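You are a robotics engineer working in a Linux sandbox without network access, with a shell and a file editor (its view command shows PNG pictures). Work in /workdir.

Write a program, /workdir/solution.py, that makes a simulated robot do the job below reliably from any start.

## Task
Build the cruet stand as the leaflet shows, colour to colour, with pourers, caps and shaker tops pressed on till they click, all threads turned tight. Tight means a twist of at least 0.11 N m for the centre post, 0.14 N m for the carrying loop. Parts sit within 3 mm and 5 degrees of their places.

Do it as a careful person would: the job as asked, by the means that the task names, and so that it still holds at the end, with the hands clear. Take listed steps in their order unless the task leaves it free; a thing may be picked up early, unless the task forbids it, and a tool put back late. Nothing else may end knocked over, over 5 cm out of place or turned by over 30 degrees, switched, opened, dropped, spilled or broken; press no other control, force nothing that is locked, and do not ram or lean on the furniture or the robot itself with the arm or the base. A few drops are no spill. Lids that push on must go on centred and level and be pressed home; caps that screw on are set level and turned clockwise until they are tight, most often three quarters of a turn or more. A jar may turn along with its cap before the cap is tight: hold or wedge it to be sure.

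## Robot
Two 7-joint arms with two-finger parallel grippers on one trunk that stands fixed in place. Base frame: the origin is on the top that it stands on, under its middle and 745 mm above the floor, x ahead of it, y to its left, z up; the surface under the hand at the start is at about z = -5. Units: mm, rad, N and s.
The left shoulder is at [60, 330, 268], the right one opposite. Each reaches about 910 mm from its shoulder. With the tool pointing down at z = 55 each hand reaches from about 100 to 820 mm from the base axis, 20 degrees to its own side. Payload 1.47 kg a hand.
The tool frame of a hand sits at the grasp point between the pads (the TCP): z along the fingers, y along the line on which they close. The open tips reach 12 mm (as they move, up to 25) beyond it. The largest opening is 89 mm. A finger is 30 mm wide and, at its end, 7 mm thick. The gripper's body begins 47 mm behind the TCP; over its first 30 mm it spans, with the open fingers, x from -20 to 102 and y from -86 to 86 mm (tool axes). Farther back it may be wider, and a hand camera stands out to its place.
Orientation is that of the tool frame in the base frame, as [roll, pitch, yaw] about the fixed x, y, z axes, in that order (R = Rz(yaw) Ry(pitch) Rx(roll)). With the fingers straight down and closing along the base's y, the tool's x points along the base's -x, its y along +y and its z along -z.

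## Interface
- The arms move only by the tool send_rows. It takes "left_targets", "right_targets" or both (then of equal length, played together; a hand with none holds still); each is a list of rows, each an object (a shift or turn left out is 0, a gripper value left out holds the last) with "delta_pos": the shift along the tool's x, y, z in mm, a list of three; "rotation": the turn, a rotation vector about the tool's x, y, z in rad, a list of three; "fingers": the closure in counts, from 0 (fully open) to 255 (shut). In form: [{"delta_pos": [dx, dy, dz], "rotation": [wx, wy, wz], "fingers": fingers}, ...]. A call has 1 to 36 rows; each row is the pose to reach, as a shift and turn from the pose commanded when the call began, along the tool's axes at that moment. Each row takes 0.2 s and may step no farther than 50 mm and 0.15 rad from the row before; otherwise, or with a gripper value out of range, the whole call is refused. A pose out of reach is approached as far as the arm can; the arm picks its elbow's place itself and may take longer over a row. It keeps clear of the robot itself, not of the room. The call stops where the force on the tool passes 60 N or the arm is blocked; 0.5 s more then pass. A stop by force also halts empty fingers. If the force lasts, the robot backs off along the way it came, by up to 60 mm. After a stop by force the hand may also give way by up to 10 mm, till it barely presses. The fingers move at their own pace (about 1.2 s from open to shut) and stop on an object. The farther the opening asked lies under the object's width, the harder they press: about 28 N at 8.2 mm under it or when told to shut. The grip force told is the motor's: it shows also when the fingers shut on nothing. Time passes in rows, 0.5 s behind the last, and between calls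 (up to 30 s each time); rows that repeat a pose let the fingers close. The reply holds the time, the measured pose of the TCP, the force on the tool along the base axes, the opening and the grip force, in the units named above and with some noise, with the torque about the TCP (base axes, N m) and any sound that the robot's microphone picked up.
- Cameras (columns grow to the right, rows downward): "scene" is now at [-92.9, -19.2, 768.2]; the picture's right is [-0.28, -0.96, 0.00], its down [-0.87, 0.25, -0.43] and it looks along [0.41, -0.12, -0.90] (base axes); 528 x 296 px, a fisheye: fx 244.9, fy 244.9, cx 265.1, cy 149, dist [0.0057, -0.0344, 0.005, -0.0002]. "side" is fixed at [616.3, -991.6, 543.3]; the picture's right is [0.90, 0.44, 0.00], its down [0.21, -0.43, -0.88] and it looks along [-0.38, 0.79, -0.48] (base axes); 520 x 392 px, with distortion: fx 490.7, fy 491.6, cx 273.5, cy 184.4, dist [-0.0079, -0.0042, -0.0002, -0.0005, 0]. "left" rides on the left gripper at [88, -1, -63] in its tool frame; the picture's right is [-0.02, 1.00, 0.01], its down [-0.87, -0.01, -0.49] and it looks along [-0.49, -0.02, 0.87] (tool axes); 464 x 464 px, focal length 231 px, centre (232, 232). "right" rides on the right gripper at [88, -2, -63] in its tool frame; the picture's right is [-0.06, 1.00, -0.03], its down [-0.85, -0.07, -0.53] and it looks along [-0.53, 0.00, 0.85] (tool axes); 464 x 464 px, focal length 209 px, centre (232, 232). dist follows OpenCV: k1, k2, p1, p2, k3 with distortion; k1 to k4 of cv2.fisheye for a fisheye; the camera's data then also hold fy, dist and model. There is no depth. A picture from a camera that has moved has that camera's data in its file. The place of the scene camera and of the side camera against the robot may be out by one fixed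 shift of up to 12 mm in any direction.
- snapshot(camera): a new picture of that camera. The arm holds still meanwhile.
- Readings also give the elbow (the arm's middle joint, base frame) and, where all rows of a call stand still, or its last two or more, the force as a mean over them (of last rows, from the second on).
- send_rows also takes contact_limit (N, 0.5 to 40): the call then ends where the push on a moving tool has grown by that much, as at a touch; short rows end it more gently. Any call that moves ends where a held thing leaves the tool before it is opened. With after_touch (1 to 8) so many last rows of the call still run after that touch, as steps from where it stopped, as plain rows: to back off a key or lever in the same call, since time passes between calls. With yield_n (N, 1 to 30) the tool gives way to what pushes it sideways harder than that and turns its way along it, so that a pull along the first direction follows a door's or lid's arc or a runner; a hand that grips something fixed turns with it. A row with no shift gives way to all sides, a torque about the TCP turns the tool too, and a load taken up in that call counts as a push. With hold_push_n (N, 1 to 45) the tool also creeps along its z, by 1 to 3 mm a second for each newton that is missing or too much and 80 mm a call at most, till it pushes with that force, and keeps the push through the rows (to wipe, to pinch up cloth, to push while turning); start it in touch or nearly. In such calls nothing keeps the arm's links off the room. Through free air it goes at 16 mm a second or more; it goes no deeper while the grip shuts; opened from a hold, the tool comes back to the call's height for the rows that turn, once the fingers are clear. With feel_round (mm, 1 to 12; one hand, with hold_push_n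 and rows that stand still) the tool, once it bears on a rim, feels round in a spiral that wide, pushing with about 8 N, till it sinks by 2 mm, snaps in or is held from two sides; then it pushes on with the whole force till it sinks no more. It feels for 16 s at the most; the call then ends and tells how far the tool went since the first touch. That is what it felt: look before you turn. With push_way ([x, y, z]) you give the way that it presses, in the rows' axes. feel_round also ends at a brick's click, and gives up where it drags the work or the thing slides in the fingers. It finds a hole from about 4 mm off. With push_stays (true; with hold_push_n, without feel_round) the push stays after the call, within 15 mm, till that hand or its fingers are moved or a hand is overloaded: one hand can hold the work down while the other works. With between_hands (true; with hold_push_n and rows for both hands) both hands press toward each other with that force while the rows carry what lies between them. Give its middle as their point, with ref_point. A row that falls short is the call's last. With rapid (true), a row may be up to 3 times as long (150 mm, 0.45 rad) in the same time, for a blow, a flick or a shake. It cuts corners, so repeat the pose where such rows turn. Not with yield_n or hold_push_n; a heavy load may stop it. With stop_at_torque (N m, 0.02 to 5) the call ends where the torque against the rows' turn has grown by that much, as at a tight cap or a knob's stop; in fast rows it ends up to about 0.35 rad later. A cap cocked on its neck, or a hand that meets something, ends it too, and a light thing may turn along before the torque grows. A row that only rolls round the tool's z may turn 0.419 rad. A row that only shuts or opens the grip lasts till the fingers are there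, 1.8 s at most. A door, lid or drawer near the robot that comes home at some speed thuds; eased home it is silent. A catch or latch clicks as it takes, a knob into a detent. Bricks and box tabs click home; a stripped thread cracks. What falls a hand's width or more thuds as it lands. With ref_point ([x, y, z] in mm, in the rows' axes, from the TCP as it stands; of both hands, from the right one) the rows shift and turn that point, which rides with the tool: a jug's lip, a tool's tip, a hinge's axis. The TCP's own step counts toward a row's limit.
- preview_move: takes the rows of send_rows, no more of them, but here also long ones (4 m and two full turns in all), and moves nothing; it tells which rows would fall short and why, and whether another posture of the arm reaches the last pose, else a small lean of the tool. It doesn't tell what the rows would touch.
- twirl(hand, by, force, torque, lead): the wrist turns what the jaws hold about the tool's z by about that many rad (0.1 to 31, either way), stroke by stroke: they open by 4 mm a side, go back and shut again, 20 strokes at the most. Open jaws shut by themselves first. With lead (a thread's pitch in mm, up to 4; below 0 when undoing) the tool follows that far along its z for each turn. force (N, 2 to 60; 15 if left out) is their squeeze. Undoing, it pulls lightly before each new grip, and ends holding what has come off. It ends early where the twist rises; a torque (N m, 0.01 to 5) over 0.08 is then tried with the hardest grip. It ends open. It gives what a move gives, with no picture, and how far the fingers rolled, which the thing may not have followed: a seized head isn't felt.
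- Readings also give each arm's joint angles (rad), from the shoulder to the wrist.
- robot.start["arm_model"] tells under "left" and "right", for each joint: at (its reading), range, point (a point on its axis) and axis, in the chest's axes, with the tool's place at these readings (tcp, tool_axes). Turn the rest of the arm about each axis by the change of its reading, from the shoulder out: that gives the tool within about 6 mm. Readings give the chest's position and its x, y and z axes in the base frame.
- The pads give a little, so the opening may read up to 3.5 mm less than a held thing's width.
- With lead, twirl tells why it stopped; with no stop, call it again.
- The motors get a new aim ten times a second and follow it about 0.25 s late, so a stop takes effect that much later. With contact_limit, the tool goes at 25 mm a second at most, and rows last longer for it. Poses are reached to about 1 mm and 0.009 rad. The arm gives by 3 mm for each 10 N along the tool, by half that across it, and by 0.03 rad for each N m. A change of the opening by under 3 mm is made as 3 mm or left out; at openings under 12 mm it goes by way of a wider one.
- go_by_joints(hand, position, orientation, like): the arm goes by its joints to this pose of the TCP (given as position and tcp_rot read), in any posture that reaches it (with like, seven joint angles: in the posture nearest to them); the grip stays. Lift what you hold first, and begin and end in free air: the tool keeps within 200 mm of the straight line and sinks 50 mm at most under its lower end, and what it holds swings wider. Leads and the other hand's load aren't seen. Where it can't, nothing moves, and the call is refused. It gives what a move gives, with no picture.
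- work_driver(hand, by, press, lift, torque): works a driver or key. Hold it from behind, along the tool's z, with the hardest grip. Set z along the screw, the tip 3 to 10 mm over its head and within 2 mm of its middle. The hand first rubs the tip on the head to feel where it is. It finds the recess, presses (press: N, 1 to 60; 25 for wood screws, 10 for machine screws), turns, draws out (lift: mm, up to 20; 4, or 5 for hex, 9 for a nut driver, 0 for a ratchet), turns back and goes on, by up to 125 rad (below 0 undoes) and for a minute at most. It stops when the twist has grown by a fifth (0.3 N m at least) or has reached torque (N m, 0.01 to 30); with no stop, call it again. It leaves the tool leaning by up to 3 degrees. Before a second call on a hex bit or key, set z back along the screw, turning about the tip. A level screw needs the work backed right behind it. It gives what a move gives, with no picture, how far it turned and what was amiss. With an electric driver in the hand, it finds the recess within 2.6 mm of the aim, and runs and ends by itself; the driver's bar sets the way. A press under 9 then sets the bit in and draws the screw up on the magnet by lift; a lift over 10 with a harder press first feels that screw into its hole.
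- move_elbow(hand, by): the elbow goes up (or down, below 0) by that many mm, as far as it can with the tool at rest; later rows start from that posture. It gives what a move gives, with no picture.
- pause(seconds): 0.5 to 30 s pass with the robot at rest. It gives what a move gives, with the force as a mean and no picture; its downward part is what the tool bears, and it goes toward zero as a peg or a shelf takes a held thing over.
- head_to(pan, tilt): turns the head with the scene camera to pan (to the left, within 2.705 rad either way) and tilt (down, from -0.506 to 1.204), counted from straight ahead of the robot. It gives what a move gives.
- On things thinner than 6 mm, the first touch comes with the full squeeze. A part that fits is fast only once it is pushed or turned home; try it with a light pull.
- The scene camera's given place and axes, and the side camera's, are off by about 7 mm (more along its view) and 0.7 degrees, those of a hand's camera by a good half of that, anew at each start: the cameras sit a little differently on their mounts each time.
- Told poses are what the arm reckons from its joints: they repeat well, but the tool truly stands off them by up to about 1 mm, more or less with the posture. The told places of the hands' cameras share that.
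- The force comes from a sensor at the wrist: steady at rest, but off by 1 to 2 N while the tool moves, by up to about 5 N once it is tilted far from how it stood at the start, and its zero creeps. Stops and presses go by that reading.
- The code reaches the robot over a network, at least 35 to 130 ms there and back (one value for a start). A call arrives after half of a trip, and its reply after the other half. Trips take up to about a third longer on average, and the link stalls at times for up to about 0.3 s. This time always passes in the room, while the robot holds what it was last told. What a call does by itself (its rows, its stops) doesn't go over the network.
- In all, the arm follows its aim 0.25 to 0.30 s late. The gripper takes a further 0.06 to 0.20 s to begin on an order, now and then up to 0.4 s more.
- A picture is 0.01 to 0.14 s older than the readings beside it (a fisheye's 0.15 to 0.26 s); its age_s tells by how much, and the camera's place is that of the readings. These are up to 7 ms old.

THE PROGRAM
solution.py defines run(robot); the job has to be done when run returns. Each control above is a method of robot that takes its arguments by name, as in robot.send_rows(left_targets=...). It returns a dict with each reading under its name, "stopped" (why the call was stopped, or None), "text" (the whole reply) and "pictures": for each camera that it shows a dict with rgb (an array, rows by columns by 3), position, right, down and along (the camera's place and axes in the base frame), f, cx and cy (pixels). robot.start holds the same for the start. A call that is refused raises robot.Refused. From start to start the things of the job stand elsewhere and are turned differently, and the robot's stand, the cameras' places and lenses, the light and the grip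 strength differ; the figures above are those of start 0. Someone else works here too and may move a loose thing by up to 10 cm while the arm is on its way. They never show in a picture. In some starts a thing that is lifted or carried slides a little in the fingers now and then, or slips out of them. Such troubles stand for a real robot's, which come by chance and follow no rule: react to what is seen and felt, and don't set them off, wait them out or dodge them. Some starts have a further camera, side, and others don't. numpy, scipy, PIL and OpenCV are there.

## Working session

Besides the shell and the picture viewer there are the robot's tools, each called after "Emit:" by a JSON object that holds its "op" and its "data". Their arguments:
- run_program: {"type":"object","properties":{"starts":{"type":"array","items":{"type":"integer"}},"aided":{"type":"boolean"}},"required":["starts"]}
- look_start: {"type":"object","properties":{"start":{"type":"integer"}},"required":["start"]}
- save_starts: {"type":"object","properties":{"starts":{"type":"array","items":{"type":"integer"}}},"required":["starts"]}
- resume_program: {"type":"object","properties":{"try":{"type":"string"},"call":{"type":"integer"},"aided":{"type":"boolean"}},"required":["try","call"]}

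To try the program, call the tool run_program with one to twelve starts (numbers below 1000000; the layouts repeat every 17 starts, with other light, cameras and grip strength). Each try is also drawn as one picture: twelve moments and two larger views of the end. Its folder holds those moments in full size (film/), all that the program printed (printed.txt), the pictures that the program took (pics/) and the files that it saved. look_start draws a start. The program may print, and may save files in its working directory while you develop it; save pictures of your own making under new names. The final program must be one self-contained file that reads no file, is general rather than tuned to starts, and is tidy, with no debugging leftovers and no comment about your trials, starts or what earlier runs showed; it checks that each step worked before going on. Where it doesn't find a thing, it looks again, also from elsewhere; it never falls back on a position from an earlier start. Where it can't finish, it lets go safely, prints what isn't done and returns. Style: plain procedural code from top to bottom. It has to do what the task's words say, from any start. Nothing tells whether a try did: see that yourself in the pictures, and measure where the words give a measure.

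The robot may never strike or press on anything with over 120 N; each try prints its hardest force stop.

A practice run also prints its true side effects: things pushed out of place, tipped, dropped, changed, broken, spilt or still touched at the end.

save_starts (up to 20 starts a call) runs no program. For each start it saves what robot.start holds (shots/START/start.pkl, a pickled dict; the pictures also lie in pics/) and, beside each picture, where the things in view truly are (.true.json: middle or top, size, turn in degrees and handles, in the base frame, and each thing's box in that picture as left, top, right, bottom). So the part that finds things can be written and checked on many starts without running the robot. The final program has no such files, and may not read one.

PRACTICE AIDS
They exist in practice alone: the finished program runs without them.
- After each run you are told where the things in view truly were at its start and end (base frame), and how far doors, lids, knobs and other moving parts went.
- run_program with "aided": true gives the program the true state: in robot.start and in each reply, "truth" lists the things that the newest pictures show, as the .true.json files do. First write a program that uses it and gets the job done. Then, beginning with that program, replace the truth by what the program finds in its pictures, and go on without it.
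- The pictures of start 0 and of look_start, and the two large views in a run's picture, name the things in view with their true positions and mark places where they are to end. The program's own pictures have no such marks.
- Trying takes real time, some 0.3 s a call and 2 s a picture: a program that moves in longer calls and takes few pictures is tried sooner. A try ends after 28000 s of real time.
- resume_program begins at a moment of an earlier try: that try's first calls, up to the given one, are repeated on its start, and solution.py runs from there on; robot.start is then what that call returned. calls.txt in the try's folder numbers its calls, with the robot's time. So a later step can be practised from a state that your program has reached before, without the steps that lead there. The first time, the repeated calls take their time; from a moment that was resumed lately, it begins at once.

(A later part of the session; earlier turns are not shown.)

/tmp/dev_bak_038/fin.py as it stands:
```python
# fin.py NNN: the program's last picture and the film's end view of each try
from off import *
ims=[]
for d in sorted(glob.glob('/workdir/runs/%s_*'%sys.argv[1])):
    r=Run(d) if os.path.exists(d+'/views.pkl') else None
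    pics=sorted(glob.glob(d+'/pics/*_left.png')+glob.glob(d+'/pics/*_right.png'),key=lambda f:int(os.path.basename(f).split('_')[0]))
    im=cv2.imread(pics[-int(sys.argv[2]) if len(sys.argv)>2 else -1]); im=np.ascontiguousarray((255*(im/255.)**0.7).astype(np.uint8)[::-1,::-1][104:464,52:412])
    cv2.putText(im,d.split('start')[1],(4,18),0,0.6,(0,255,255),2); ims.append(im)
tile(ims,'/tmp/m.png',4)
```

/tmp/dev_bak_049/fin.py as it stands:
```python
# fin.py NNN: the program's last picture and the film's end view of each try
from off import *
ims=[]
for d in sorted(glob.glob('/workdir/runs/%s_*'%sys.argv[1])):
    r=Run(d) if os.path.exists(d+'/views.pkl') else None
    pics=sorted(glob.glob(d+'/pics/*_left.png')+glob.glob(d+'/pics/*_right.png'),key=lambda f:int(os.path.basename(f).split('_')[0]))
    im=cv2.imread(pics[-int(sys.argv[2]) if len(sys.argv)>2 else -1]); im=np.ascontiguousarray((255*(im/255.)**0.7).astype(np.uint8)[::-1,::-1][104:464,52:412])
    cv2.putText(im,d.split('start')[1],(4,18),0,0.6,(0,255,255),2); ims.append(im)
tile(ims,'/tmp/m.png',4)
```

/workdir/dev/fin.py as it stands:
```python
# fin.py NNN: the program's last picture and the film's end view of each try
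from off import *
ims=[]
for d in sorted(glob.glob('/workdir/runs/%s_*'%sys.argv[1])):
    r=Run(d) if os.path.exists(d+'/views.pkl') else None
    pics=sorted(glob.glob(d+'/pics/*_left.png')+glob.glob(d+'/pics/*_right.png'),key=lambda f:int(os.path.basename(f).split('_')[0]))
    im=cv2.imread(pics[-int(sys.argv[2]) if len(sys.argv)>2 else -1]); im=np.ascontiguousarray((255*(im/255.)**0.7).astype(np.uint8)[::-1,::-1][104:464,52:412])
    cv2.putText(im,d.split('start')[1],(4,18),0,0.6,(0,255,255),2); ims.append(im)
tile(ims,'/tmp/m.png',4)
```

```bash
cd /workdir/dev; ./ls2 $(ls ../runs | grep '^049') | cut -c1-330; python fin.py 049 5
```

```text
# 049_start146
104 post 0: M0.48 <R,0,0.0,0.0,0.3,0.5> S0.39 H0.0/0.37 H-0.5/0.52 p3 TQ t.07 t.06 t.07 t.06 t.15 t.48 I0.37 [-0.3 0.06 -0.26]
327 loop 0: M0.58 <R,-60,0.0,0.1,2.8,3.9> S0.45 H-3.0/0.42 H-0.5/0.67 {stud 6.3} p4 TQ t.1 t.1 t.11 t.28 t.36 I0.34 [1.27 -0.77 -1.79]
686 yellow cruet 0: M0.62 <R,85,0.0,10.8,13.6,15.1> S0.6 H3.0/0.42 H-2.5/0.44 p35 p37 p-1 I0.45 [2.11 -2.63 -1.72]
795 red cruet 0: M0.46 <R,-20,0.0,0.0,0.5,2.3> S0.44 H0.5/0.5 H1.0/0.49 p4 p1 I0.51 [1.31 -2.3 1.26]
894 yellow pourer 0: M0.39 <R,-75,0.0,2.8,6.8,7.9> S0.43 H-0.5/0.44 H-1.5/0.39 p1 *snap I0.5 [-1.85 1.84 -0.57]
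992 red pourer 0: M0.51 <R,90,0.0,4.0,5.2,6.6> S0.5 H-1.0/0.46 H-0.5/0.47 p7 {clings pourer 0.22 0.32} {clings pourer 0.25 0.32} PRESS *snap I0.5 [0.39 -1.51 -0.58]
1109 yellow cap 0: M0.56 <R,-125,0.0,7.7,7.9,9.5> S0.7
1144 yellow cap 1: M0.58 <R,-45,0.0,0.6,2.2,3.2> S0.73 H-2.0/0.46 H-1.0/0.74 *snap p-1 I0.5 [-0.84 0.03 -0.48]
1385 review: I0.59 [-0.41 -0.87 -0.35] I0.6 [-0.22 -0.77 -2.44] I0.68 [1.13 -1.67 -0.91] I0.61 [-0.81 -0.08 -1.44] I0.56 [0.76 -0.86 -1.78] I0.61 [0.62 -1.07 -1.54]
# 049_start150
315 loop 0: M0.57 <R,-60,0.0,1.2,3.6,4.8> S0.59 H-1.0/0.47 H-0.5/0.46 {stud 7.7} p6 TQ t.1 t.22 t.31 I0.44 [-0.54 0.16 0.43]
589 green shaker 0: M0.54 <R,-20,0.0,0.0,0.4,0.9> S0.59
619 green shaker 1: M0.56 <L,-20,0.0,0.0,0.3,4.2> S0.5 H-1.0/0.46 H-1.0/0.55 p-1 I0.52 [0.99 -0.45 -1.24]
757 blue cruet 0: M0.56 <R,-20,0.0,0.0,0.1,0.5> S0.52 H0.5/0.5 H1.0/0.47 p4 p4 p4 p4 p4 p4 I0.53 [0.72 -0.32 1.35]
871 black pourer 0: REFUSED M0.13 A REFUSED M0.19 A M0.16 A REFUSED REFUSED M0.15 A M0.53 <R,-45,0.0,0.0,1.3,2.2> S0.46 H1.0/0.5 H1.0/0.46 p2 *snap I0.48 [-0.65 0.75 -0.12]
1017 yellow pourer 0: M0.54 <L,-45,-1.2,0.0,7.2,9.2> S0.48
1052 yellow pourer 1: M0.48 <R,-60,0.0,0.8,3.9,5.4> S0.58 H0.5/0.48 H-1.0/0.51 p16 p1 *snap I0.53 [-0.91 -0.74 -0.2 ]
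1104 blue pourer 0: M0.55 <R,-113,0.0,4.5,5.4,7.7> S0.69
1132 blue pourer 1: M0.6 <R,-45,0.0,0.0,1.6,2.7> S0.55 H1.5/0.44 H2.0/0.42 p2 *snap I0.52 [0.21 -0.06 -0.81]
1221 black cap 0: M0.62 <L,-125,0.0,5.7,6.0,8.1> S0.59
1259 black cap 1: M0.7 <R,-45,0.0,0.6,2.0,3.3> S0.61 H3.5/0.68 H0.0/0.71 p2 *snap I0.62 [0.83 0.51 -0.42]
1519 green top 0: M0.69 <R,-15,0.0,1.4,1.6,3.4> S0.63
1562 green top 1: M0.73 <L,-20,0.0,1.8,2.0,4.4> S0.54 H-1.0/0.7 *thud STOP(the held thing left the tool)
1584 green top 2: A M0.65 <L,-20,0.0,1.8,3.7,6.4> S0.67 H-0.5/0.64 H-2.0/0.53 p-3 PRESS *snap I0.71 [-0.65 -0.65 0.39]
1664 review: I0.69 [-0.02 -0.49 0.07] I0.63 [-0.98 -0.28 -0.22] I0.75 [0.46 -1.16 0.74] I0.65 [-2.82 -0.74 0.31] I0.69 [-2.84 -2.01 -0.54] I0.62 [-0. 1.72 -0.1 ]
# 049_start151
257 plate 0: M0.64 <L,0,0.0,0.4,2.1,4.7> S0.59 H-0.5/0.36 STOP(the held thing left the tool)
277 plate 1: A M0.67 <L,0,0.0,0.2,0.6,3.0> S0.69 H2.0/0.39 H0.0/0.4 p-0 I0.63 [-0.11 -0.75 -1.07]
367 loop 0: M0.6 <R,-60,0.0,1.6,4.0,4.8> S0.61 H1.0/0.49 H0.0/0.61 {stud 7.4} p6 TQ t.11 t.14 t.18 t.23 t.29 I0.45 [-0.04 0.28 -0.31]
959 blue pourer 0: M0.51 <L,90,0.0,4.1,6.5,8.1> S0.52 H-0.5/0.46 H-0.5/0.42 p9 {clings pourer 0.03 0.34} {clings pourer 0.07 0.33} {clings pourer 0.05 0.32} I0.28 [-0.47 1.52 0.36] I0.17 [-2.25 2.09 1.98]
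1053 blue pourer 1: M0.09 A M0.55 <L,-45,0.0,0.0,2.4,3.6> S0.47 H-3.0/0.43 H-1.5/0.54 p0 *snap I0.55 [-1.32 1.32 -0.77]
1117 red pourer 0: M0.46 <R,-45,1.2,3.5,9.4,10.2> S0.49
1158 red pourer 1: M0.55 <L,-45,0.0,0.0,1.6,3.3> S0.52 H-2.5/0.47 H-1.0/0.47 p0 *snap I0.54 [0.37 1.45 -0.41]
1321 blue cap 0: M0.7 <R,-45,1.2,0.6,7.0,8.2> S0.74
1363 blue cap 1: M0.72 <L,-45,0.0,0.6,1.9,3.5> S0.76 H-1.5/0.64 H2.0/0.61 p1 *snap I0.67 [0.35 -0.61 -0.36]
1562 review: I0.72 [-0.17 -0.11 -1.05] I0.56 [-0.4 -0.56 -0.73] I0.79 [-0.26 0.26 0.18] I0.69 [-0.2 0.13 -0.38] I0.6 [-0.12 0.34 -0.41] I0.64 [-0.43 -0.79 -0.58]
# 049_start152
307 loop 0: M0.63 <R,-68,0.0,1.6,3.5,4.7> S0.57 H-1.0/0.53 H1.0/0.56 {stud 7.8} p6 TQ t.12 t.12 t.25 t.27 I0.42 [0.31 0.04 0.26]
568 green shaker 0: M0.51 <R,-20,0.0,0.0,0.7,1.5> S0.55
608 green shaker 1: M0.54 <L,-30,0.0,0.3,0.6,8.5> S0.52 H0.5/0.46
646 green shaker 2: M0.58 <L,-30,0.0,0.3,0.6,8.4> S0.49 H0.5/0.48 H3.0/0.53 p0 I0.51 [0.62 -0.78 0.21]
732 yellow cruet 0: M0.46 <L,-20,0.0,0.0,0.2,2.8> S0.49 H0.5/0.46 NOROUTE H1.0/0.46 p1 I0.52 [0.31 -0.52 -0.09]
868 black pourer 0: M0.03 A M0.1 A M0.16 A A M0.38 <R,-45,0.0,1.7,4.1,5.0> S0.53 H-0.5/0.41 H3.5/0.44 p1 *snap I0.43 [0.68 -0.69 0.05]
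1021 blue pourer 0: M0.11 A M0.53 <R,75,0.0,2.6,3.2,5.8> S0.5 H0.0/0.28 H1.0/0.51 p13 p13 p14 p14 p1 *snap I0.54 [1.88 -0.71 -0.36]
1145 black cap 0: NOROUTE M0.73 <L,-35,0.0,4.5,4.9,6.1> S0.62 H-4.0/0.57 H0.5/0.65 p2 *snap I0.59 [-0.69 -0.35 0.01]
1405 green top 0: M0.68 <R,-15,0.0,1.4,1.7,3.3> S0.58
1447 green top 1: M0.74 <L,-20,0.0,1.8,2.0,5.4> S0.59 H0.0/0.69 H0.0/0.58 p1 *snap I0.56 [0.33 -0.1 -0.43]
1501 review: I0.69 [0.02 0.41 0.16] I0.66 [0.18 -0.49 -0.57] I0.76 [-0.5 -1.22 0.73] I0.59 [-1.22 0.24 0.86] I0.63 [-0.57 0.41 0.3 ] I0.71 [-0.46 0.4 0.36]
# 049_start153
1109 yellow cap 0: M0.7 <R,-45,1.6,0.2,7.1,8.4> S0.72
1152 yellow cap 1: M0.61 <R,-35,0.0,0.9,2.8,3.7> S0.7 H-2.0/0.59 H0.0/0.58 p1 PRESS *snap I0.59 [-0.65 -0. 0.15]
1298 red cap 0: M0.68 <L,-29,-1.6,4.8,10.3,11.2> S0.69
1345 red cap 1: M0.64 <R,-35,0.0,0.9,2.7,3.7> S0.67 H1.5/0.62 H-0.5/0.51 p1 PRESS *snap I0.64 [0.04 0.04 -0.17]
1529 review: I0.71 [0.29 -1.03 -0.16] I0.65 [-1.51 -1.27 -0.45] I0.67 [-0.02 -1.46 0.65] I0.68 [-2.44 0.27 0.73] I0.57 [-0.36 -0.47 0.16] I0.69 [-0.23 -0.76 -0.17]
# 049_start154
108 post 0: M0.48 <L,0,0.0,0.0,0.4,0.7> S0.44 H0.5/0.44 H-1.5/0.5 p3 TQ t.07 t.09 t.1 t.13 t.12 t.14 t.11 t.22 t.21 I0.47 [0.2 0.02 -0.32]
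318 loop 0: M0.63 <L,-68,0.0,1.6,4.1,5.5> S0.48 H1.0/0.44 H0.5/0.61 {stud 6.8} p6 TQ t.12 t.22 t.26 I0.45 [-0.3 0.02 -0.62]
760 red cruet 0: M0.44 <L,-20,0.0,0.0,0.2,0.8> S0.45 H2.5/0.49 H3.5/0.41 p5 p5 p5 p5 p5 p4 I0.49 [-0.72 0.29 1.74]
925 blue pourer 0: NOROUTE M0.51 <R,-75,-1.6,2.5,9.6,11.2> S0.42
977 blue pourer 1: M0.56 <L,-45,0.0,0.0,1.6,2.6> S0.55 H-1.5/0.43 H-1.0/0.48 *snap p-1 I0.49 [-2.1 0.21 -0.74]
1234 red cap 0: M0.1 A M0.69 <L,-45,0.0,0.6,3.4,4.6> S0.74 H1.0/0.67 H-1.0/0.79 p1 *snap I0.65 [0.55 -0.16 0.01]
1372 green top 0: M0.72 <L,-20,0.0,1.9,2.6,4.2> S0.55 H-0.5/0.68 H-0.5/0.53 p6 p1 *snap I0.68 [-1.67 -0.55 0.4 ]
1423 review: I0.64 [-0.03 0.06 0.18] I0.57 [0.1 -0.22 -0.38] I0.62 [0.39 -0.06 0.29] I0.59 [-0.32 0.14 0.76] I0.65 [0.41 0.21 0.11] I0.63 [-0.44 -0.21 0.04]
# 049_start155
322 loop 0: M0.6 <L,-60,0.0,0.8,2.0,3.0> S0.67 H1.5/0.45 H1.0/0.54 {stud 7.5} p7 TQ t.12 t.12 t.26 t.31 I0.43 [0.01 0.02 -0.09]
546 orange shaker 0: M0.57 <R,-20,0.0,0.0,0.2,3.1> S0.0
557 orange shaker 1: M0.23 A M0.64 <R,-20,0.0,0.0,0.2,2.9> S0.51 H4.0/0.18 STOP(the held thing left the tool)
593 orange shaker 2: M0.51 <R,-20,0.0,0.0,0.3,3.3> S0.51 H-1.0/0.59 H1.5/0.49 p1 I0.59 [-0.08 0.77 -0.99]
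1453 review: I0.66 [0.43 -0.04 -0.02] I0.62 [-0.51 -0.23 0.27] I0.74 [0.5 0.3 0.35] I0.67 [0.54 -0.55 0.26] I0.7 [0.65 -0.52 -0.05] I0.66 [0.65 0.3 0.19]
# 049_start156
314 loop 0: M0.64 <R,-60,0.0,0.6,2.0,3.0> S0.53 H-0.5/0.31 H-2.5/0.51 {stud 4.4} p4 TQ t.12 t.14 t.17 t.21 t.21 t.26 I0.41 [-0.42 2.55 -1.57]
792 black pourer 0: M0.58 <R,-35,1.6,0.6,7.4,8.4> S0.5
823 black pourer 1: M0.53 <R,-60,0.0,0.8,2.7,4.1> S0.44 H-4.0/0.49 H-3.5/0.51 p-2 PRESS *snap I0.49 [2.05 0.26 -0.28]
881 yellow pourer 0: M0.5 <L,-125,0.0,5.1,5.2,6.5> S0.71
907 yellow pourer 1: M0.49 <R,-60,0.0,0.8,2.9,4.6> S0.55 H-4.0/0.43 H-3.0/0.59 p-3 PRESS *snap I0.58 [-0.68 1.35 -0.65]
971 blue pourer 0: M0.4 <L,90,0.0,5.9,6.5,8.1> S0.49 H-0.5/0.43 H-0.5/0.36 p7 {clings pourer 0.18 0.23} PRESS *snap I0.51 [-2.13 -1.46 -0.08]
1139 yellow cap 0: NOROUTE M0.59 NOROUTE
1172 yellow cap 1: NOROUTE REFUSED M0.62 <R,-45,-1.2,2.1,9.3,10.5> S0.68
1236 yellow cap 2: M0.56 <L,-35,0.0,0.9,2.1,4.6> S0.63 H3.5/0.62 H-1.5/0.75 p18 p1 *snap I0.65 [-1.04 -0.12 0.33]
1288 blue cap 0: M0.58 <R,-45,1.6,0.2,7.2,9.0> S0.68
1335 blue cap 1: M0.68 <L,-45,0.0,0.2,1.9,3.7> S0.73 H0.0/0.67 H-1.5/0.74 *snap p-1 I0.64 [-0.18 -0.8 0.37]
1383 red cap 0: M0.56 <R,-125,1.2,8.9,15.9,16.8> S0.42 REACH
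1421 red cap 1: M0.57 <L,-45,0.0,0.6,2.2,4.1> S0.61 H-2.0/0.51 H-1.5/0.75 p-0 *snap I0.64 [-0.87 -1.29 -0.16]
1575 review: I0.61 [-0.22 2.23 -2.95] I0.5 [-1.66 2.15 -0.91] I0.76 [-0.08 -1.01 0.51] I0.55 [-1.78 -2.32 -2.31] I0.55 [4.56 -2.79 0.97] I0.68 [1.58 1.47 -2.28]
# 049_start157
300 loop 0: M0.63 <R,-60,0.0,0.2,1.3,2.3> S0.64 H-2.0/0.51 H-0.5/0.61 {stud 7.4} p6 TQ t.2 t.22 t.26 I0.45 [0.16 1.11 -0.98]
560 green shaker 0: M0.15 A M0.6 <L,-20,0.0,0.0,2.3,5.2> S0.47 H2.0/0.55 H2.5/0.56 p0 I0.59 [0.27 -1.09 -1.76]
957 black cap 0: M0.6 NOROUTE
985 black cap 1: M0.7 <L,-35,0.0,1.1,3.6,4.6> S0.8 H2.5/0.79 H0.0/0.73 p1 *snap I0.62 [0.44 -0.38 -0.07]
1167 red cap 0: REFUSED REFUSED NOROUTE M0.73 <L,-45,0.0,4.6,6.8,8.0> S0.82 H1.5/0.65 H-1.0/0.67 p1 *snap I0.7 [0.15 -0.18 -0.34]
1297 review: I0.64 [-0.14 -0.34 -0.17] I0.63 [0.25 -0.08 -0.49] I0.78 [-0.34 0.09 0.85] I0.63 [0.19 -0.13 -0.04] I0.58 [-0.32 0. -0.27] I0.71 [-0.12 -0.21 -0.27]
# 049_start158
247 plate 0: M0.68 <L,0,0.0,0.9,1.4,3.8> S0.65 STOP(the held thing left the tool) {grip failed 0.0 1.57}
266 plate 1: M0.72 <L,0,0.0,5.1,5.7,7.7> S0.63 H1.0/0.47 *thud STOP(the held thing left the tool)
286 plate 2: A M0.65 <L,0,0.0,0.5,1.2,3.7> S0.62 H1.5/0.45 NOROUTE NOROUTE NOROUTE NOROUTE NOROUTE NOROUTE NOROUTE NOROUTE
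326 plate 3: M0.72 <L,-10,0.0,3.5,4.8,6.7> S0.64 H0.5/0.58 NOROUTE NOROUTE NOROUTE NOROUTE NOROUTE NOROUTE NOROUTE NOROUTE
359 plate 4: M0.69 <L,0,0.0,3.9,4.3,7.0> S0.62 H1.5/0.56 NOROUTE NOROUTE NOROUTE NOROUTE NOROUTE NOROUTE NOROUTE NOROUTE
391 plate 5: M0.67 <L,0,0.0,4.5,4.9,7.3> S0.65 H1.0/0.45 NOROUTE NOROUTE NOROUTE NOROUTE NOROUTE NOROUTE NOROUTE NOROUTE
422 plate 0: M0.64 <L,-10,0.0,5.4,6.5,8.5> S0.6 H0.5/0.6 NOROUTE NOROUTE NOROUTE NOROUTE NOROUTE NOROUTE NOROUTE NOROUTE
456 plate 1: M0.6 <L,0,0.0,6.1,7.6,9.8> S0.59 H0.0/0.34 NOROUTE NOROUTE NOROUTE NOROUTE NOROUTE NOROUTE NOROUTE NOROUTE
491 plate 2: M0.69 <L,0,0.0,8.0,8.7,11.4> S0.64 H2.0/0.53 NOROUTE NOROUTE NOROUTE NOROUTE NOROUTE NOROUTE NOROUTE NOROUTE
521 plate 3: M0.67 <L,-10,0.0,9.1,9.4,11.1> S0.54 H1.0/0.51 NOROUTE NOROUTE NOROUTE NOROUTE NOROUTE NOROUTE NOROUTE NOROUTE STOP(the held thing left the tool) {clings plate 0.07 0.11}
551 plate 4: M0.71 <L,0,0.0,1.8,2.3,4.8> S0.61 H1.0/0.56 NOROUTE NOROUTE NOROUTE NOROUTE NOROUTE NOROUTE NOROUTE NOROUTE
580 plate 5: M0.7 <L,-10,0.0,5.8,6.4,8.1> S0.61 {grip failed 22.8 1.33}
597 review:
678 loop 0: M0.41 <L,-52,0.0,1.0,3.1,4.1> S0.47 {grip failed 38.0 17.32}
704 loop 1: M0.61 <L,-60,0.0,0.9,3.6,4.8> S0.55 H-4.0/0.43 H-1.5/0.62 {stud 5.9} p4 TQ t.14 t.17 t.22 t.25 I0.4 [-0.1 -0.34 -1.53]
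1305 blue pourer 0: M0.18 A M0.65 <R,-45,0.0,0.0,2.9,4.9> S0.63 H-1.0/0.43 H-0.5/0.44 p0 *snap I0.64 [0.96 0.41 -0.42]
1435 black cap 0: M0.73 <L,-100,0.0,4.5,5.4,6.9> S0.68
1465 black cap 1: M0.71 <L,-45,0.0,0.6,1.9,3.0> S0.79 H1.5/0.67 H0.0/0.59 p1 *snap I0.59 [-0.28 0.61 -0.69]
1518 yellow cap 0: M0.7 <R,60,0.0,2.4,5.5,7.2> S0.71 H-0.5/0.74 *thud STOP(the held thing left the tool)
1547 yellow cap 1: A M0.69 <L,-20,0.0,0.0,0.8,1.2> S0.59 H0.5/0.56 H0.0/0.69 p1 *snap I0.65 [0.21 0.1 -0.25]
# 049_start159
319 loop 0: M0.64 <R,-60,0.0,0.5,2.3,3.5> S0.6 H-0.5/0.52 H1.0/0.46 {stud 8.8} p7 TQ t.1 t.1 t.28 t.32 I0.37 [0.79 0.74 0.01]
534 orange shaker 0: M0.6 <L,-20,0.0,0.0,0.1,2.5> S0.02
545 orange shaker 1: M0.07 A M0.55 <L,-20,0.0,0.0,0.3,2.3> S0.48 H-1.5/0.54 H-0.5/0.4 p-1 I0.52 [-0.12 0.4 -1.19]
719 blue cruet 0: M0.51 <R,-20,0.0,0.0,0.2,0.5> S0.49 STOP(the held thing left the tool)
739 blue cruet 1: M0.53 <R,-20,0.0,0.0,0.1,0.4> S0.49 H-1.0/0.56 H-1.0/0.45 p1 I0.52 [-0.36 -0.02 1.05]
1269 review: I0.68 [0.16 0.11 -0.05] I0.65 [-0.98 0.2 -0.66] I0.79 [-0.19 0.3 -0.06] I0.66 [0.55 -0.89 -0.66] I0.64 [0.15 0.77 -0.53] I0.63 [0.02 0.21 -0.36]
# 049_start160
772 black pourer 0: M0.36 <R,-35,0.0,3.3,4.4,5.4> S0.62 H2.0/0.62 H-0.5/0.52 p1 *snap I0.5 [-0.51 -0.34 -0.33]
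1032 yellow cap 0: M0.76 <L,-45,-1.2,0.6,7.0,8.4> S0.71
1082 yellow cap 1: M0.61 <L,-45,0.0,0.2,1.8,3.4> S0.73 H0.0/0.52 H-0.5/0.75 p-0 *snap I0.67 [-0.1 -0.12 0.02]
1131 blue cap 0: REFUSED M0.69 <R,-35,1.6,2.3,9.6,10.7> S0.7
1177 blue cap 1: M0.69 <L,-45,0.0,0.6,2.0,3.3> S0.78 H-2.5/0.7 H1.0/0.57 p1 *snap I0.65 [0.74 -0.46 0.14]
1359 review: I0.66 [-0.12 0.05 0.24] I0.64 [0.3 -0.28 -0.09] I0.76 [0.64 0.55 0.37] I0.66 [0.14 0.05 0.37] I0.72 [-0.16 -0.03 -0.38] I0.58 [0.08 -0.04 -0.18]
```

View /tmp/m.png

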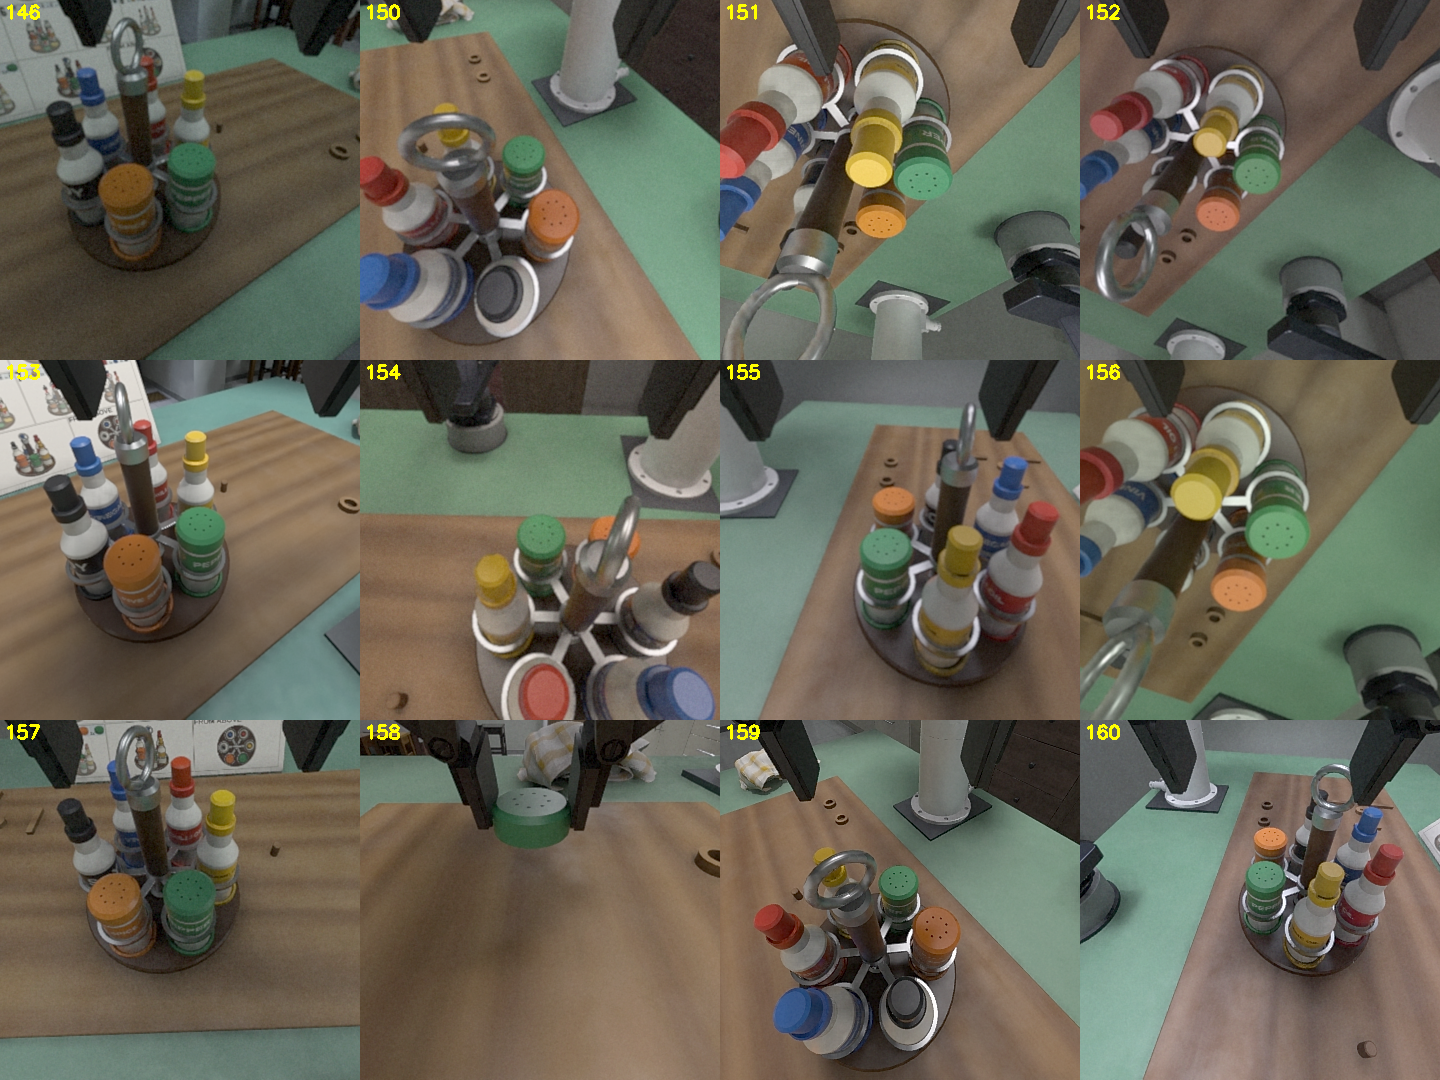

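```bash
cd /workdir/dev && awk -F'[][ ]' '$2>=246 && $2<=330' ../runs/049_start158/log.txt | cut -c1-210 | head -90
```

```text
[247.7 441]    . left [372.5 202.1 157.7] e [-0.09  0.37  0.3 ] F [ 1.7 -0.9  0.4] T [ 0.15  0.18 -0.14] w 88.9 0.0
[247.7 441]    snap 32 left
[247.7 442] base 0.87 [-0.01  0.2  -0.19] -4.04
[247.7 442] INSPECT post 0.45 [0.01 0.03 0.12] 0.2 [31, 32]
[247.7 442] == plate 0
[247.7 442] grip plate ('left', 0, 0.0, 0.0, 0.5, 3.0) [-0.33  0.23 -0.01  2.29  0.    0.62  0.63]
[250.8 444]    . left [521.6 533.3 165.5] e [ 0.02 -2.38  0.12] F [ 0.8 -0.2 -0.1] T [0.04 0.11 0.  ] w 88.9 0.0
[250.8 444]    snap 33 left
[254.6 446]    . left [559.5 500.3 159.4] e [-0.1   0.42 -0.18] F [ 0.9  0.6 -0.2] T [-0.07  0.14  0.05] w 88.9 0.0
[254.6 447]    snap 34 left
[254.6 448] measured plate 0.0 0.68 0.0 [520.92 521.98   3.56] [-0.02  0.06  1.  ] [-0.76  0.49 -3.12] [33, 34]
[254.6 448] grip plate ('left', 0, 0.0, 0.9, 1.4, 3.8) [-0.26  0.23 -0.1   2.28  0.14  0.64  0.49]
[257.2 449]    . left [559.5 500.4 159.4] e [-0.1   0.52 -0.18] F [ 0.9  0.5 -0.5] T [-0.05  0.15  0.05] w 41.0 0.0
[259.5 450]    . left [489.5 482.9  62.8] e [-0.39  0.13  0.21] F [ 0.5 -0.1 -0.5] T [0.01 0.08 0.01] w 41.0 0.0
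[259.5 451]    snap 35 left
[259.5 451] grip plate ('left', 0, 0.0, 0.9, 1.4, 3.8)
[259.5 451] still there plate 0.65
[261.9 452]    . left [490.7 481.6  24. ] e [0.19 0.85 0.67] F [1.5 0.5 1.4] T [0.06 0.1  0.  ] w 41.0 0.1
[263.8 457]    . left [490.2 482.1  26.9] e [-0.31  1.35  3.57] F [0.6 0.2 1.9] T [0.02 0.12 0.  ] w 0.0 15.7 stopped in row 1 (left hand): the held thing left the tool; the commanded pose is now the measured o
[263.8 457] NOTE grip failed 0.0 1.57
[265.5 463]    . left [490.  482.5  26.7] e [-0.2  0.4 -0.2] F [ 0.5 -0.2 -0.5] T [0.02 0.08 0.01] w 45.2 0.1
[266.5 464]    . left [490.  483.   62.1] e [ 0.11  0.23 -0.49] F [ 0.8  0.  -0.6] T [0.   0.12 0.  ] w 45.2 0.1
[266.5 464] == plate 1
[266.5 464] grip plate ('left', 0, 0.0, 0.6, 1.2, 3.5) [-0.31  0.35 -0.01  2.1   0.1   0.7   1.61]
[268.2 466]    . left [520.2 536.2 162.6] e [-0.62  0.04  0.34] F [ 0.9 -0.5 -0.4] T [ 0.07  0.11 -0.01] w 45.2 0.1
[269.9 467]    . left [520.1 536.2 161.6] e [-0.72  0.04 -0.66] F [ 0.9 -0.3 -0.2] T [0.04 0.12 0.  ] w 88.9 0.0
[269.9 467]    snap 36 left
[272.8 469]    . left [558.7 500.3 156.6] e [-0.14 -0.07  0.14] F [ 0.8  0.7 -0.5] T [-0.09  0.14  0.06] w 88.9 0.1
[272.8 469]    snap 37 left
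[272.8 470] measured plate 0.0 0.72 0.0 [513.1  532.13  -0.61] [0. 0. 1.] [-7.7   9.83 -4.16] [36, 37]
[272.8 470] grip plate ('left', 0, 0.0, 5.1, 5.7, 7.7) [-0.42  0.23 -0.06  2.3   0.03  0.62 -0.64]
[275.2 472]    . left [558.6 500.4 156.5] e [-0.24  0.03  0.04] F [ 0.7  0.5 -0.5] T [-0.05  0.13  0.05] w 41.0 0.1
[277.7 473]    . left [462.  538.9  61.1] e [ 0.27 -0.4   0.37] F [ 0.9 -0.2 -0.6] T [0.04 0.13 0.02] w 41.0 0.1
[277.7 473]    snap 38 left
[277.7 473] grip plate ('left', 0, 0.0, 5.1, 5.7, 7.7)
[277.7 473] still there plate 0.63
[280.6 475]    . left [462.5 539.3  22.6] e [0.88 0.14 3.44] F [ 0.4 -0.6 -0.1] T [0.02 0.08 0.01] w 41.0 0.1 stopped in row 9 (left hand): the force on the tool changed by as much as was asked; the commanded p
[281.7 476]    . left [462.4 539.5  22.6] e [0.78 0.34 3.44] F [ 0.5 -0.5 -0.3] T [0.03 0.07 0.01] w 41.0 0.0 stopped in row 1 (left hand): the force on the tool changed by as much as was asked; the commanded p
[283.2 478]    . left [462.6 539.1  23.5] e [ 0.2 -0.4  0.9] F [0.6 1.9 1.9] T [0.06 0.09 0.06] w 28.1 28.0
[284.4 480]    . left [461.2 537.7  65.6] e [-0.42 -1.46 -0.14] F [ 0.8  0.  -1.7] T [0.01 0.16 0.01] w 28.1 28.4
[284.4 480]    snap 39 left
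[284.4 480] in hand plate 1.0 0.47
[286.7 483]    . left [432.9 281.6 260.2] e [ 1.21 -1.4   0.2 ] F [ 0.7  0.  -0.8] T [0.01 0.1  0.02] w 0.0 15.4 heard: thud stopped (left hand): the held thing left the tool; the commanded pose is now the meas
[286.7 483] == plate 2
[288.8 485]    . left [433.5 212.2 160.3] e [-0.25  0.08  0.03] F [ 0.7  0.3 -1.1] T [-0.02  0.1   0.04] w 0.0 15.4
[290.8 486]    . left [433.4 212.3 160.2] e [-0.35  0.18 -0.07] F [ 0.8  0.1 -1.2] T [0.02 0.12 0.04] w 88.9 0.0
[290.8 486]    snap 40 left
[294.3 489]    . left [443.3 247.3 160. ] e [ 0.23  0.41 -0.27] F [ 0.7 -0.3 -0.6] T [0.03 0.1  0.01] w 88.9 0.0
[294.3 489]    snap 41 left
[296.6 491]    . left [390.2 256.5 153.2] e [ 0.05  0.58 -0.15] F [ 0.6 -0.9 -0.4] T [0.11 0.07 0.04] w 88.9 0.0
[296.6 491]    snap 42 left
[296.6 493] again plate 0.4 0.47 [432.55 202.55   6.79]
[299.8 495]    . left [410.9 241.4 160. ] e [0.3  0.83 0.3 ] F [ 1.1 -1.  -0.3] T [ 0.12  0.13 -0.01] w 88.9 0.0
[299.8 495]    snap 43 left
[302.4 497]    . left [470.3 224.7 159.9] e [-0.27  0.2   0.2 ] F [0.7 0.  0.1] T [ 0.01  0.09 -0.01] w 88.9 0.0
[302.4 498]    snap 44 left
[302.4 498] measured plate 0.0 0.65 0.0 [430.07 202.65  15.89] [0.08 0.04 1.  ] [-2.02  0.37  9.07] [43, 44]
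[302.4 498] grip plate ('left', 0, 0.0, 0.5, 1.2, 3.7) [ 0.17  0.05 -0.    2.49  0.09  0.67 -1.51]
[305.1 500]    . left [470.3 224.6 159.9] e [-0.27  0.1   0.2 ] F [ 0.8 -0.1 -0.1] T [ 0.02  0.11 -0.01] w 40.7 0.0
[308.3 502]    . left [436.2 257.4  68.8] e [-0.06  0.38  0.4 ] F [ 0.8 -0.1 -0.4] T [0.03 0.12 0.01] w 40.7 0.0
[308.3 502]    snap 45 left
[308.3 502] grip plate ('left', 0, 0.0, 0.5, 1.2, 3.7)
[308.3 502] still there plate 0.62
[310.7 503]    . left [433.7 255.2  33.9] e [ 0.15 -0.26  0.36] F [ 0.9  0.  -0.5] T [-0.01  0.12  0.01] w 40.7 0.0
[311.9 505]    . left [433.6 255.2  33.9] e [ 0.05 -0.26  0.36] F [ 0.7 -0.1 -0.4] T [0.01 0.11 0.  ] w 27.7 27.6
[313.0 507]    . left [433.2 255.8  73.7] e [-0.35  0.34  0.16] F [ 1.  -0.3 -0.9] T [0.09 0.15 0.  ] w 27.7 28.2
[313.0 507]    snap 46 left
[313.0 507] in hand plate 1.5 0.45
[313.0 508] no route left [ 0.16  0.03  0.01  2.49  0.08  0.69 -1.5 ] [ 0.34 -0.39  0.04  2.54  0.02  0.99 -1.79]
[313.0 509] no route left [ 0.16  0.03  0.01  2.49  0.08  0.69 -1.5 ] [ 0.47 -0.25 -0.    2.42 -0.    0.97 -2.74]
[313.0 509] no route left [ 0.16  0.03  0.01  2.49  0.08  0.69 -1.5 ] [ 0.1  -0.62  0.32  2.68  0.21  1.07 -0.86]
[313.0 510] no route left [ 0.16  0.03  0.01  2.49  0.08  0.69 -1.5 ] [ 0.53 -0.42  0.14  2.56  0.07  1.    1.61]
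[313.0 510] grip plate ('right', 0, 0.0, 0.0, 1.0, 3.6) [ 0.59  0.05  0.02  2.53 -0.    0.56 -2.21]
[313.0 511] grip plate ('right', 0, 0.0, 0.0, 0.9, 3.5) [ 0.51 -0.12  0.1   2.73  0.02  0.53 -1.04]
[313.0 511] grip plate ('right', 0, 0.0, 0.0, 0.9, 3.5) [ 0.66 -0.19  0.05  2.81  0.02  0.53 -0.18]
[313.0 513] no route left [ 0.16  0.03  0.01  2.49  0.08  0.69 -1.5 ] [ 0.84  0.25  0.05  2.16 -0.02  0.73 -1.35]
[313.0 514] no route left [ 0.16  0.03  0.01  2.49  0.08  0.69 -1.5 ] [ 0.84  0.28  0.06  2.13 -0.02  0.74 -1.5 ]
[313.0 514] no route left [ 0.16  0.03  0.01  2.49  0.08  0.69 -1.5 ] [ 0.84  0.3   0.06  2.1  -0.03  0.75 -1.65]
[313.0 515] no route left [ 0.16  0.03  0.01  2.49  0.08  0.69 -1.5 ] [ 0.88  0.17  0.06  2.28 -0.02  0.7  -0.56]
[322.3 525]    . left [434.  256.3  33.8] e [ 0.8   0.5  36.01] F [ 0.9  0.1 -0.1] T [-0.05  0.14  0.02] w 27.7 28.3 stopped in row 16 (left hand): the force on the tool changed by as much as was asked; the com
[323.4 527]    . left [433.6 255.6  33.7] e [ 0.4  -0.2  35.91] F [ 0.9 -0.2  0.3] T [-0.07  0.12  0.03] w 27.7 27.5 stopped in row 3 (left hand): the force on the tool changed by as much as was asked; the comm
[324.7 529]    . left [433.4 256.8  33.5] e [-0.2  1.2 -0.2] F [ 0.7  0.3 -0.6] T [-0.04  0.1   0.01] w 46.7 0.1
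[325.6 529]    . left [433.2 256.5  36.5] e [-0.4  0.9 -0.2] F [ 0.7  0.1 -0.8] T [-0.01  0.1   0.02] w 46.7 0.0
[326.8 530]    . left [436.  257.3  71.7] e [-0.4   0.19  0.14] F [ 0.8  0.1 -0.7] T [-0.02  0.14  0.01] w 46.7 0.1
[326.8 530]    snap 47 left
[326.8 530] left plate 0.48 0.08
[326.8 530] == plate 3
[326.8 531] grip plate ('left', -10, 0.0, 3.5, 4.5, 6.4) [0.04 0.06 0.04 2.49 0.35 0.69 1.33]
[328.6 532]    . left [424.  191.2 174.7] e [ 0.2  -0.12  0.35] F [ 1.  -0.1 -1.2] T [0.04 0.13 0.04] w 46.7 0.0
```

```bash
cd /workdir/dev && awk -F'[][ ]' '$2>=985 && $2<=1045' ../runs/049_start151/log.txt | cut -c1-180 | head -90
```

```text
[985.4 1244]    . left [ 279.8 -102.   380.4] e [-0.02 -0.3   0.4 ] F [ 0.2 -0.4  0.5] T [ 0.05 -0.05 -0.05] w 24.8 28.6
[986.7 1245]    . left [292.6 -91.8 356.4] e [ 0.09 -0.21 -0.04] F [ 0.4 -0.7  0.6] T [ 0.07 -0.06 -0.1 ] w 24.8 27.5
[988.0 1246]    . left [312.4 -80.1 336.3] e [ 0.18 -0.25 -0.09] F [ 0.3 -0.4  0.7] T [ 0.06 -0.11 -0.07] w 24.8 28.1
[989.4 1247]    . left [339.9 -64.5 317.5] e [-0.21 -0.    0.47] F [ 0.2 -0.3  0.8] T [ 0.08 -0.12 -0.04] w 24.8 27.7
[990.7 1249]    . left [375.9 -41.  295.2] e [ 0.37  0.06 -0.04] F [ 0.1 -0.2  0.2] T [ 0.03 -0.05 -0.03] w 24.8 28.1
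[992.0 1250]    . left [375.1 -41.2 155.1] e [-0.43 -0.14 -0.14] F [0.2 0.  0.4] T [ 0.07 -0.07 -0.01] w 24.8 27.7
[992.0 1250]    snap 133 left
[992.0 1250] in hand blue pourer -0.5 0.42
[993.0 1251]    . left [375.3 -41.  155.7] e [-0.23  0.06  0.46] F [ 0.2 -0.3  0.5] T [ 0.07 -0.08 -0.06] w 24.8 27.7
[995.5 1254]    . left [375.5 -41.4 135.7] e [-0.03 -0.34 14.46] F [0.2 0.1 1.4] T [ 0.03 -0.06 -0.05] w 24.8 27.5 stopped in row 9 (left hand): the force on the tool changed by as
[996.6 1256]    . left [375.7 -41.7 135.8] e [ 0.17 -0.64 14.56] F [ 0.4 -0.1  1.2] T [ 0.03 -0.05 -0.08] w 24.8 28.3 stopped in row 2 (left hand): the force on the tool changed by
[996.6 1256] poke 0 0 8.56 [0. 0. 0.]
[997.5 1258]    . left [375.8 -41.9 135.7] e [ 0.1 -0.2  1.9] F [0.3 0.4 5.3] T [-0.02 -0.06 -0.06] w 24.8 27.6
[998.3 1260]    . left [376.1 -42.  135.4] e [ 0.43 -0.42  3.6 ] F [ 0.2  0.9 10.3] T [-0.06 -0.03 -0.08] w 24.8 27.8
[999.2 1262]    . left [375.9 -41.8 135.2] e [ 0.27 -0.47  5.4 ] F [ 0.2  1.3 14.3] T [-0.12  0.02 -0.07] w 24.8 27.7
[1000.0 1263]    . left [375.9 -41.9 135.1] e [ 0.32 -0.92  7.3 ] F [ 0.   2.1 18.9] T [-0.14  0.06 -0.08] w 24.8 28.5
[1000.9 1265]    . left [375.9 -41.6 135. ] e [ 0.43 -1.17  9.2 ] F [-0.1  1.7 20.7] T [-0.19  0.08 -0.11] w 24.8 27.8
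[1001.8 1267]    . left [376.  -41.8 134.9] e [ 0.65 -1.82 11.1 ] F [-0.4  2.3 25.1] T [-0.2   0.15 -0.11] w 24.8 27.8
[1002.6 1269]    . left [375.4 -41.9 134.7] e [ 0.25 -2.52 12.9 ] F [ 0.6  1.1 28.5] T [-0.31  0.19 -0.23] w 24.8 28.2
[1003.5 1271]    . left [375.4 -41.8 134.6] e [ 0.2  -2.72 14.8 ] F [ 0.1  1.8 33.2] T [-0.31  0.26 -0.11] w 24.8 27.9
[1004.3 1273]    . left [375.5 -42.1 134.5] e [ 0.38 -3.5  16.7 ] F [-0.1  3.1 37.6] T [-0.33  0.32 -0.11] w 24.8 27.4
[1005.2 1275]    . left [375.4 -41.8 134.4] e [ 0.4 -4.  18.6] F [ 0.3  2.1 41.3] T [-0.4   0.36 -0.12] w 24.8 28.0
[1006.1 1277]    . left [375.4 -41.9 134.3] e [ 0.42 -4.65 20.5 ] F [ 0.4  2.7 45.7] T [-0.44  0.42 -0.13] w 24.8 27.6
[1007.0 1279]    . left [375.5 -41.8 134.2] e [ 0.52 -5.25 22.4 ] F [-0.1  2.5 49.5] T [-0.51  0.5  -0.11] w 24.8 28.4
[1008.4 1282]    . left [375.4 -42.  135.4] e [-0.1 -0.2  1.2] F [ 0.4 -0.1  3.5] T [ 0.   -0.06 -0.1 ] w 24.8 27.7
[1009.7 1285]    . left [375.5 -41.7 135.4] e [0.  0.1 1.2] F [-0.1  0.2  5.2] T [-0.01 -0.04 -0.08] w 32.4 0.1
[1010.5 1287]    . left [375.6 -41.3 136.8] e [ 0.1  0.5 -0.4] F [ 0.5 -0.3  0.6] T [ 0.07 -0.08 -0.08] w 32.4 0.0
[1011.8 1289]    . left [406.3  -9.5 137.2] e [-0.01  0.89  0.17] F [0.3 0.1 0.3] T [ 0.04 -0.04 -0.03] w 32.4 0.1
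[1011.8 1289]    snap 134 left
[1011.8 1289] NOTE clings pourer 0.03 0.34
[1014.4 1291]    . left [375.5 -41.5 135.5] e [0.1 0.5 0.1] F [ 0.2 -0.3  0.4] T [ 0.05 -0.05 -0.06] w 32.4 0.1
[1015.5 1292]    . left [375.5 -41.5 135.4] e [0.1 0.5 0. ] F [ 0.3 -0.1  0.3] T [ 0.04 -0.05 -0.05] w 38.3 0.1
[1016.4 1292]    . left [375.3 -41.6 138. ] e [-0.1  0.4 -0.4] F [ 0.2 -0.2  0.5] T [ 0.06 -0.06 -0.05] w 38.3 0.1
[1017.6 1293]    . left [405.7 -10.1 138. ] e [-0.42  0.4  -0.27] F [ 0.  -0.2  0.1] T [ 0.02 -0.03 -0.03] w 38.3 0.0
[1017.6 1293]    snap 135 left
[1017.6 1293] NOTE clings pourer 0.07 0.33
[1020.2 1295]    . left [375.5 -41.7 135.2] e [ 0.1  0.3 -0.2] F [ 0.4 -0.4  0.6] T [ 0.08 -0.07 -0.09] w 38.3 0.1
[1021.4 1296]    . left [375.7 -41.5 135. ] e [ 0.3  0.5 -0.4] F [ 0.3 -0.3  0.7] T [ 0.08 -0.08 -0.07] w 44.5 0.2
[1022.2 1296]    . left [375.7 -41.6 138.4] e [0.3 0.4 0. ] F [ 0.3 -0.2  0.6] T [ 0.07 -0.08 -0.06] w 44.5 0.0
[1023.5 1297]    . left [406.4  -9.9 138. ] e [ 0.28  0.6  -0.27] F [ 0.2 -0.1  0.4] T [ 0.05 -0.06 -0.03] w 44.5 0.2
[1023.5 1297]    snap 136 left
[1023.5 1297] NOTE clings pourer 0.05 0.32
[1025.2 1298]    . left [406.3  -9.9 137.7] e [ 0.18  0.6  -0.57] F [ 0.1 -0.3  0.5] T [ 0.06 -0.07 -0.05] w 12.4 0.0
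[1028.5 1301]    . left [339.6 330.2 450.5] e [-0.47  0.2   0.5 ] F [0.7 0.2 0.2] T [-0.04  0.08  0.01] w 12.4 0.1
[1031.6 1303]    . left [363.  -53.2 190.9] e [-0.64  0.05 -0.48] F [ 0.5  0.5 -0.2] T [-0.07  0.07  0.01] w 12.4 0.1
[1035.0 1305]    . left [364.1 -53.7 151.2] e [ 0.46 -0.45 -0.18] F [0.5 0.2 0. ] T [-0.04  0.07  0.01] w 12.4 0.1
[1036.1 1305]    . left [364.  -53.6 151.1] e [ 0.36 -0.35 -0.28] F [0.5 0.3 0. ] T [-0.06  0.08  0.01] w 22.3 0.0
[1037.6 1306]    . left [364.  -53.1 206.5] e [0.36 0.15 0.12] F [ 0.6  0.1 -0.2] T [-0.02  0.09  0.  ] w 22.3 0.1
[1039.0 1307]    . left [368.  -50.9 214.9] e [-0.19 -0.28 -0.16] F [ 0.1 -0.4  0.3] T [ 0.05  0.   -0.03] w 22.3 0.0
[1040.9 1309]    . left [368.4 -50.7 215.4] e [ 0.21 -0.08  0.34] F [0.3 0.4 0. ] T [-0.06  0.03  0.01] w 88.7 0.0
[1040.9 1309]    snap 137 left
[1043.4 1311]    . left [380.1 -82.2 247.7] e [ 0.14 -0.7   0.14] F [0.5 0.1 0.2] T [-0.03  0.06  0.02] w 88.7 0.1
[1043.4 1311]    snap 138 left
[1043.4 1312] plate 0.54 [ 2.1  -2.72 29.96] -65.61
[1043.4 1312] lean blue cruet 0.38 0.25 [0.32 0.14 0.94]
[1043.4 1312] INSPECT blue pourer 0.28 [-0.47  1.52  0.36] 0.05 [137, 138]
```

```bash
cd /workdir/dev && cat ov.py; python ov.py 049_start151 3 1 133 134 135 136 137 138 && cp /tmp/m.png /tmp/m1.png; grep -B3 'clings' ../runs/049_start146/log.txt ../runs/049_start156/log.txt | grep snap
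```

```text
from off import *
# ov.py run cols scale n n n ... : pictures with the outlines of all known parts (state at that snap)
r=Run(sys.argv[1]); cols=int(sys.argv[2]); sc=float(sys.argv[3]); ims=[]
for a in sys.argv[4:]:
    n=int(a.rstrip('x')); r.state(n); v=r.view(n); im=cv2.resize(u8(255*(v['rgb']/255)**0.7),None,fx=sc,fy=sc,interpolation=cv2.INTER_CUBIC)
    things=[(RIMS,*W['base'])] if 'base' in W else []
    held={g['name']:h for h,g in W['held'].items()}
    for name,part in W['parts'].items(): things.append((KINDS[kind_of(name)]['shape'],)+(held_pose(held[name]) if name in held else (part['p'],part['R'])))
    for shape,p,R in things if not a.endswith('x') else []:
        if (p-camera(v)[0])@camera(v)[1][:,2]<20: continue
        X,T,o=outline(shape,(camera(v)[0]-p)@R)
        for q in (project(v,X@R.T+p)+0.5)*sc-0.5:
            if abs(q).max()<3000: cv2.circle(im,tuple(np.round(q*4).astype(int)),1,(0,255,0),-1,cv2.LINE_8,2)
    im=np.ascontiguousarray(im[::-1,::-1]); cv2.putText(im,str(n),(4,14),0,0.5,(0,255,255),1); ims.append(im)
tile(ims,'/tmp/m.png',cols)
../runs/049_start146/log.txt-[1033.1 1352]    snap 135 right
../runs/049_start146/log.txt-[1038.6 1355]    snap 136 right
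../runs/049_start156/log.txt-[1021.1 1301]    snap 137 left
```

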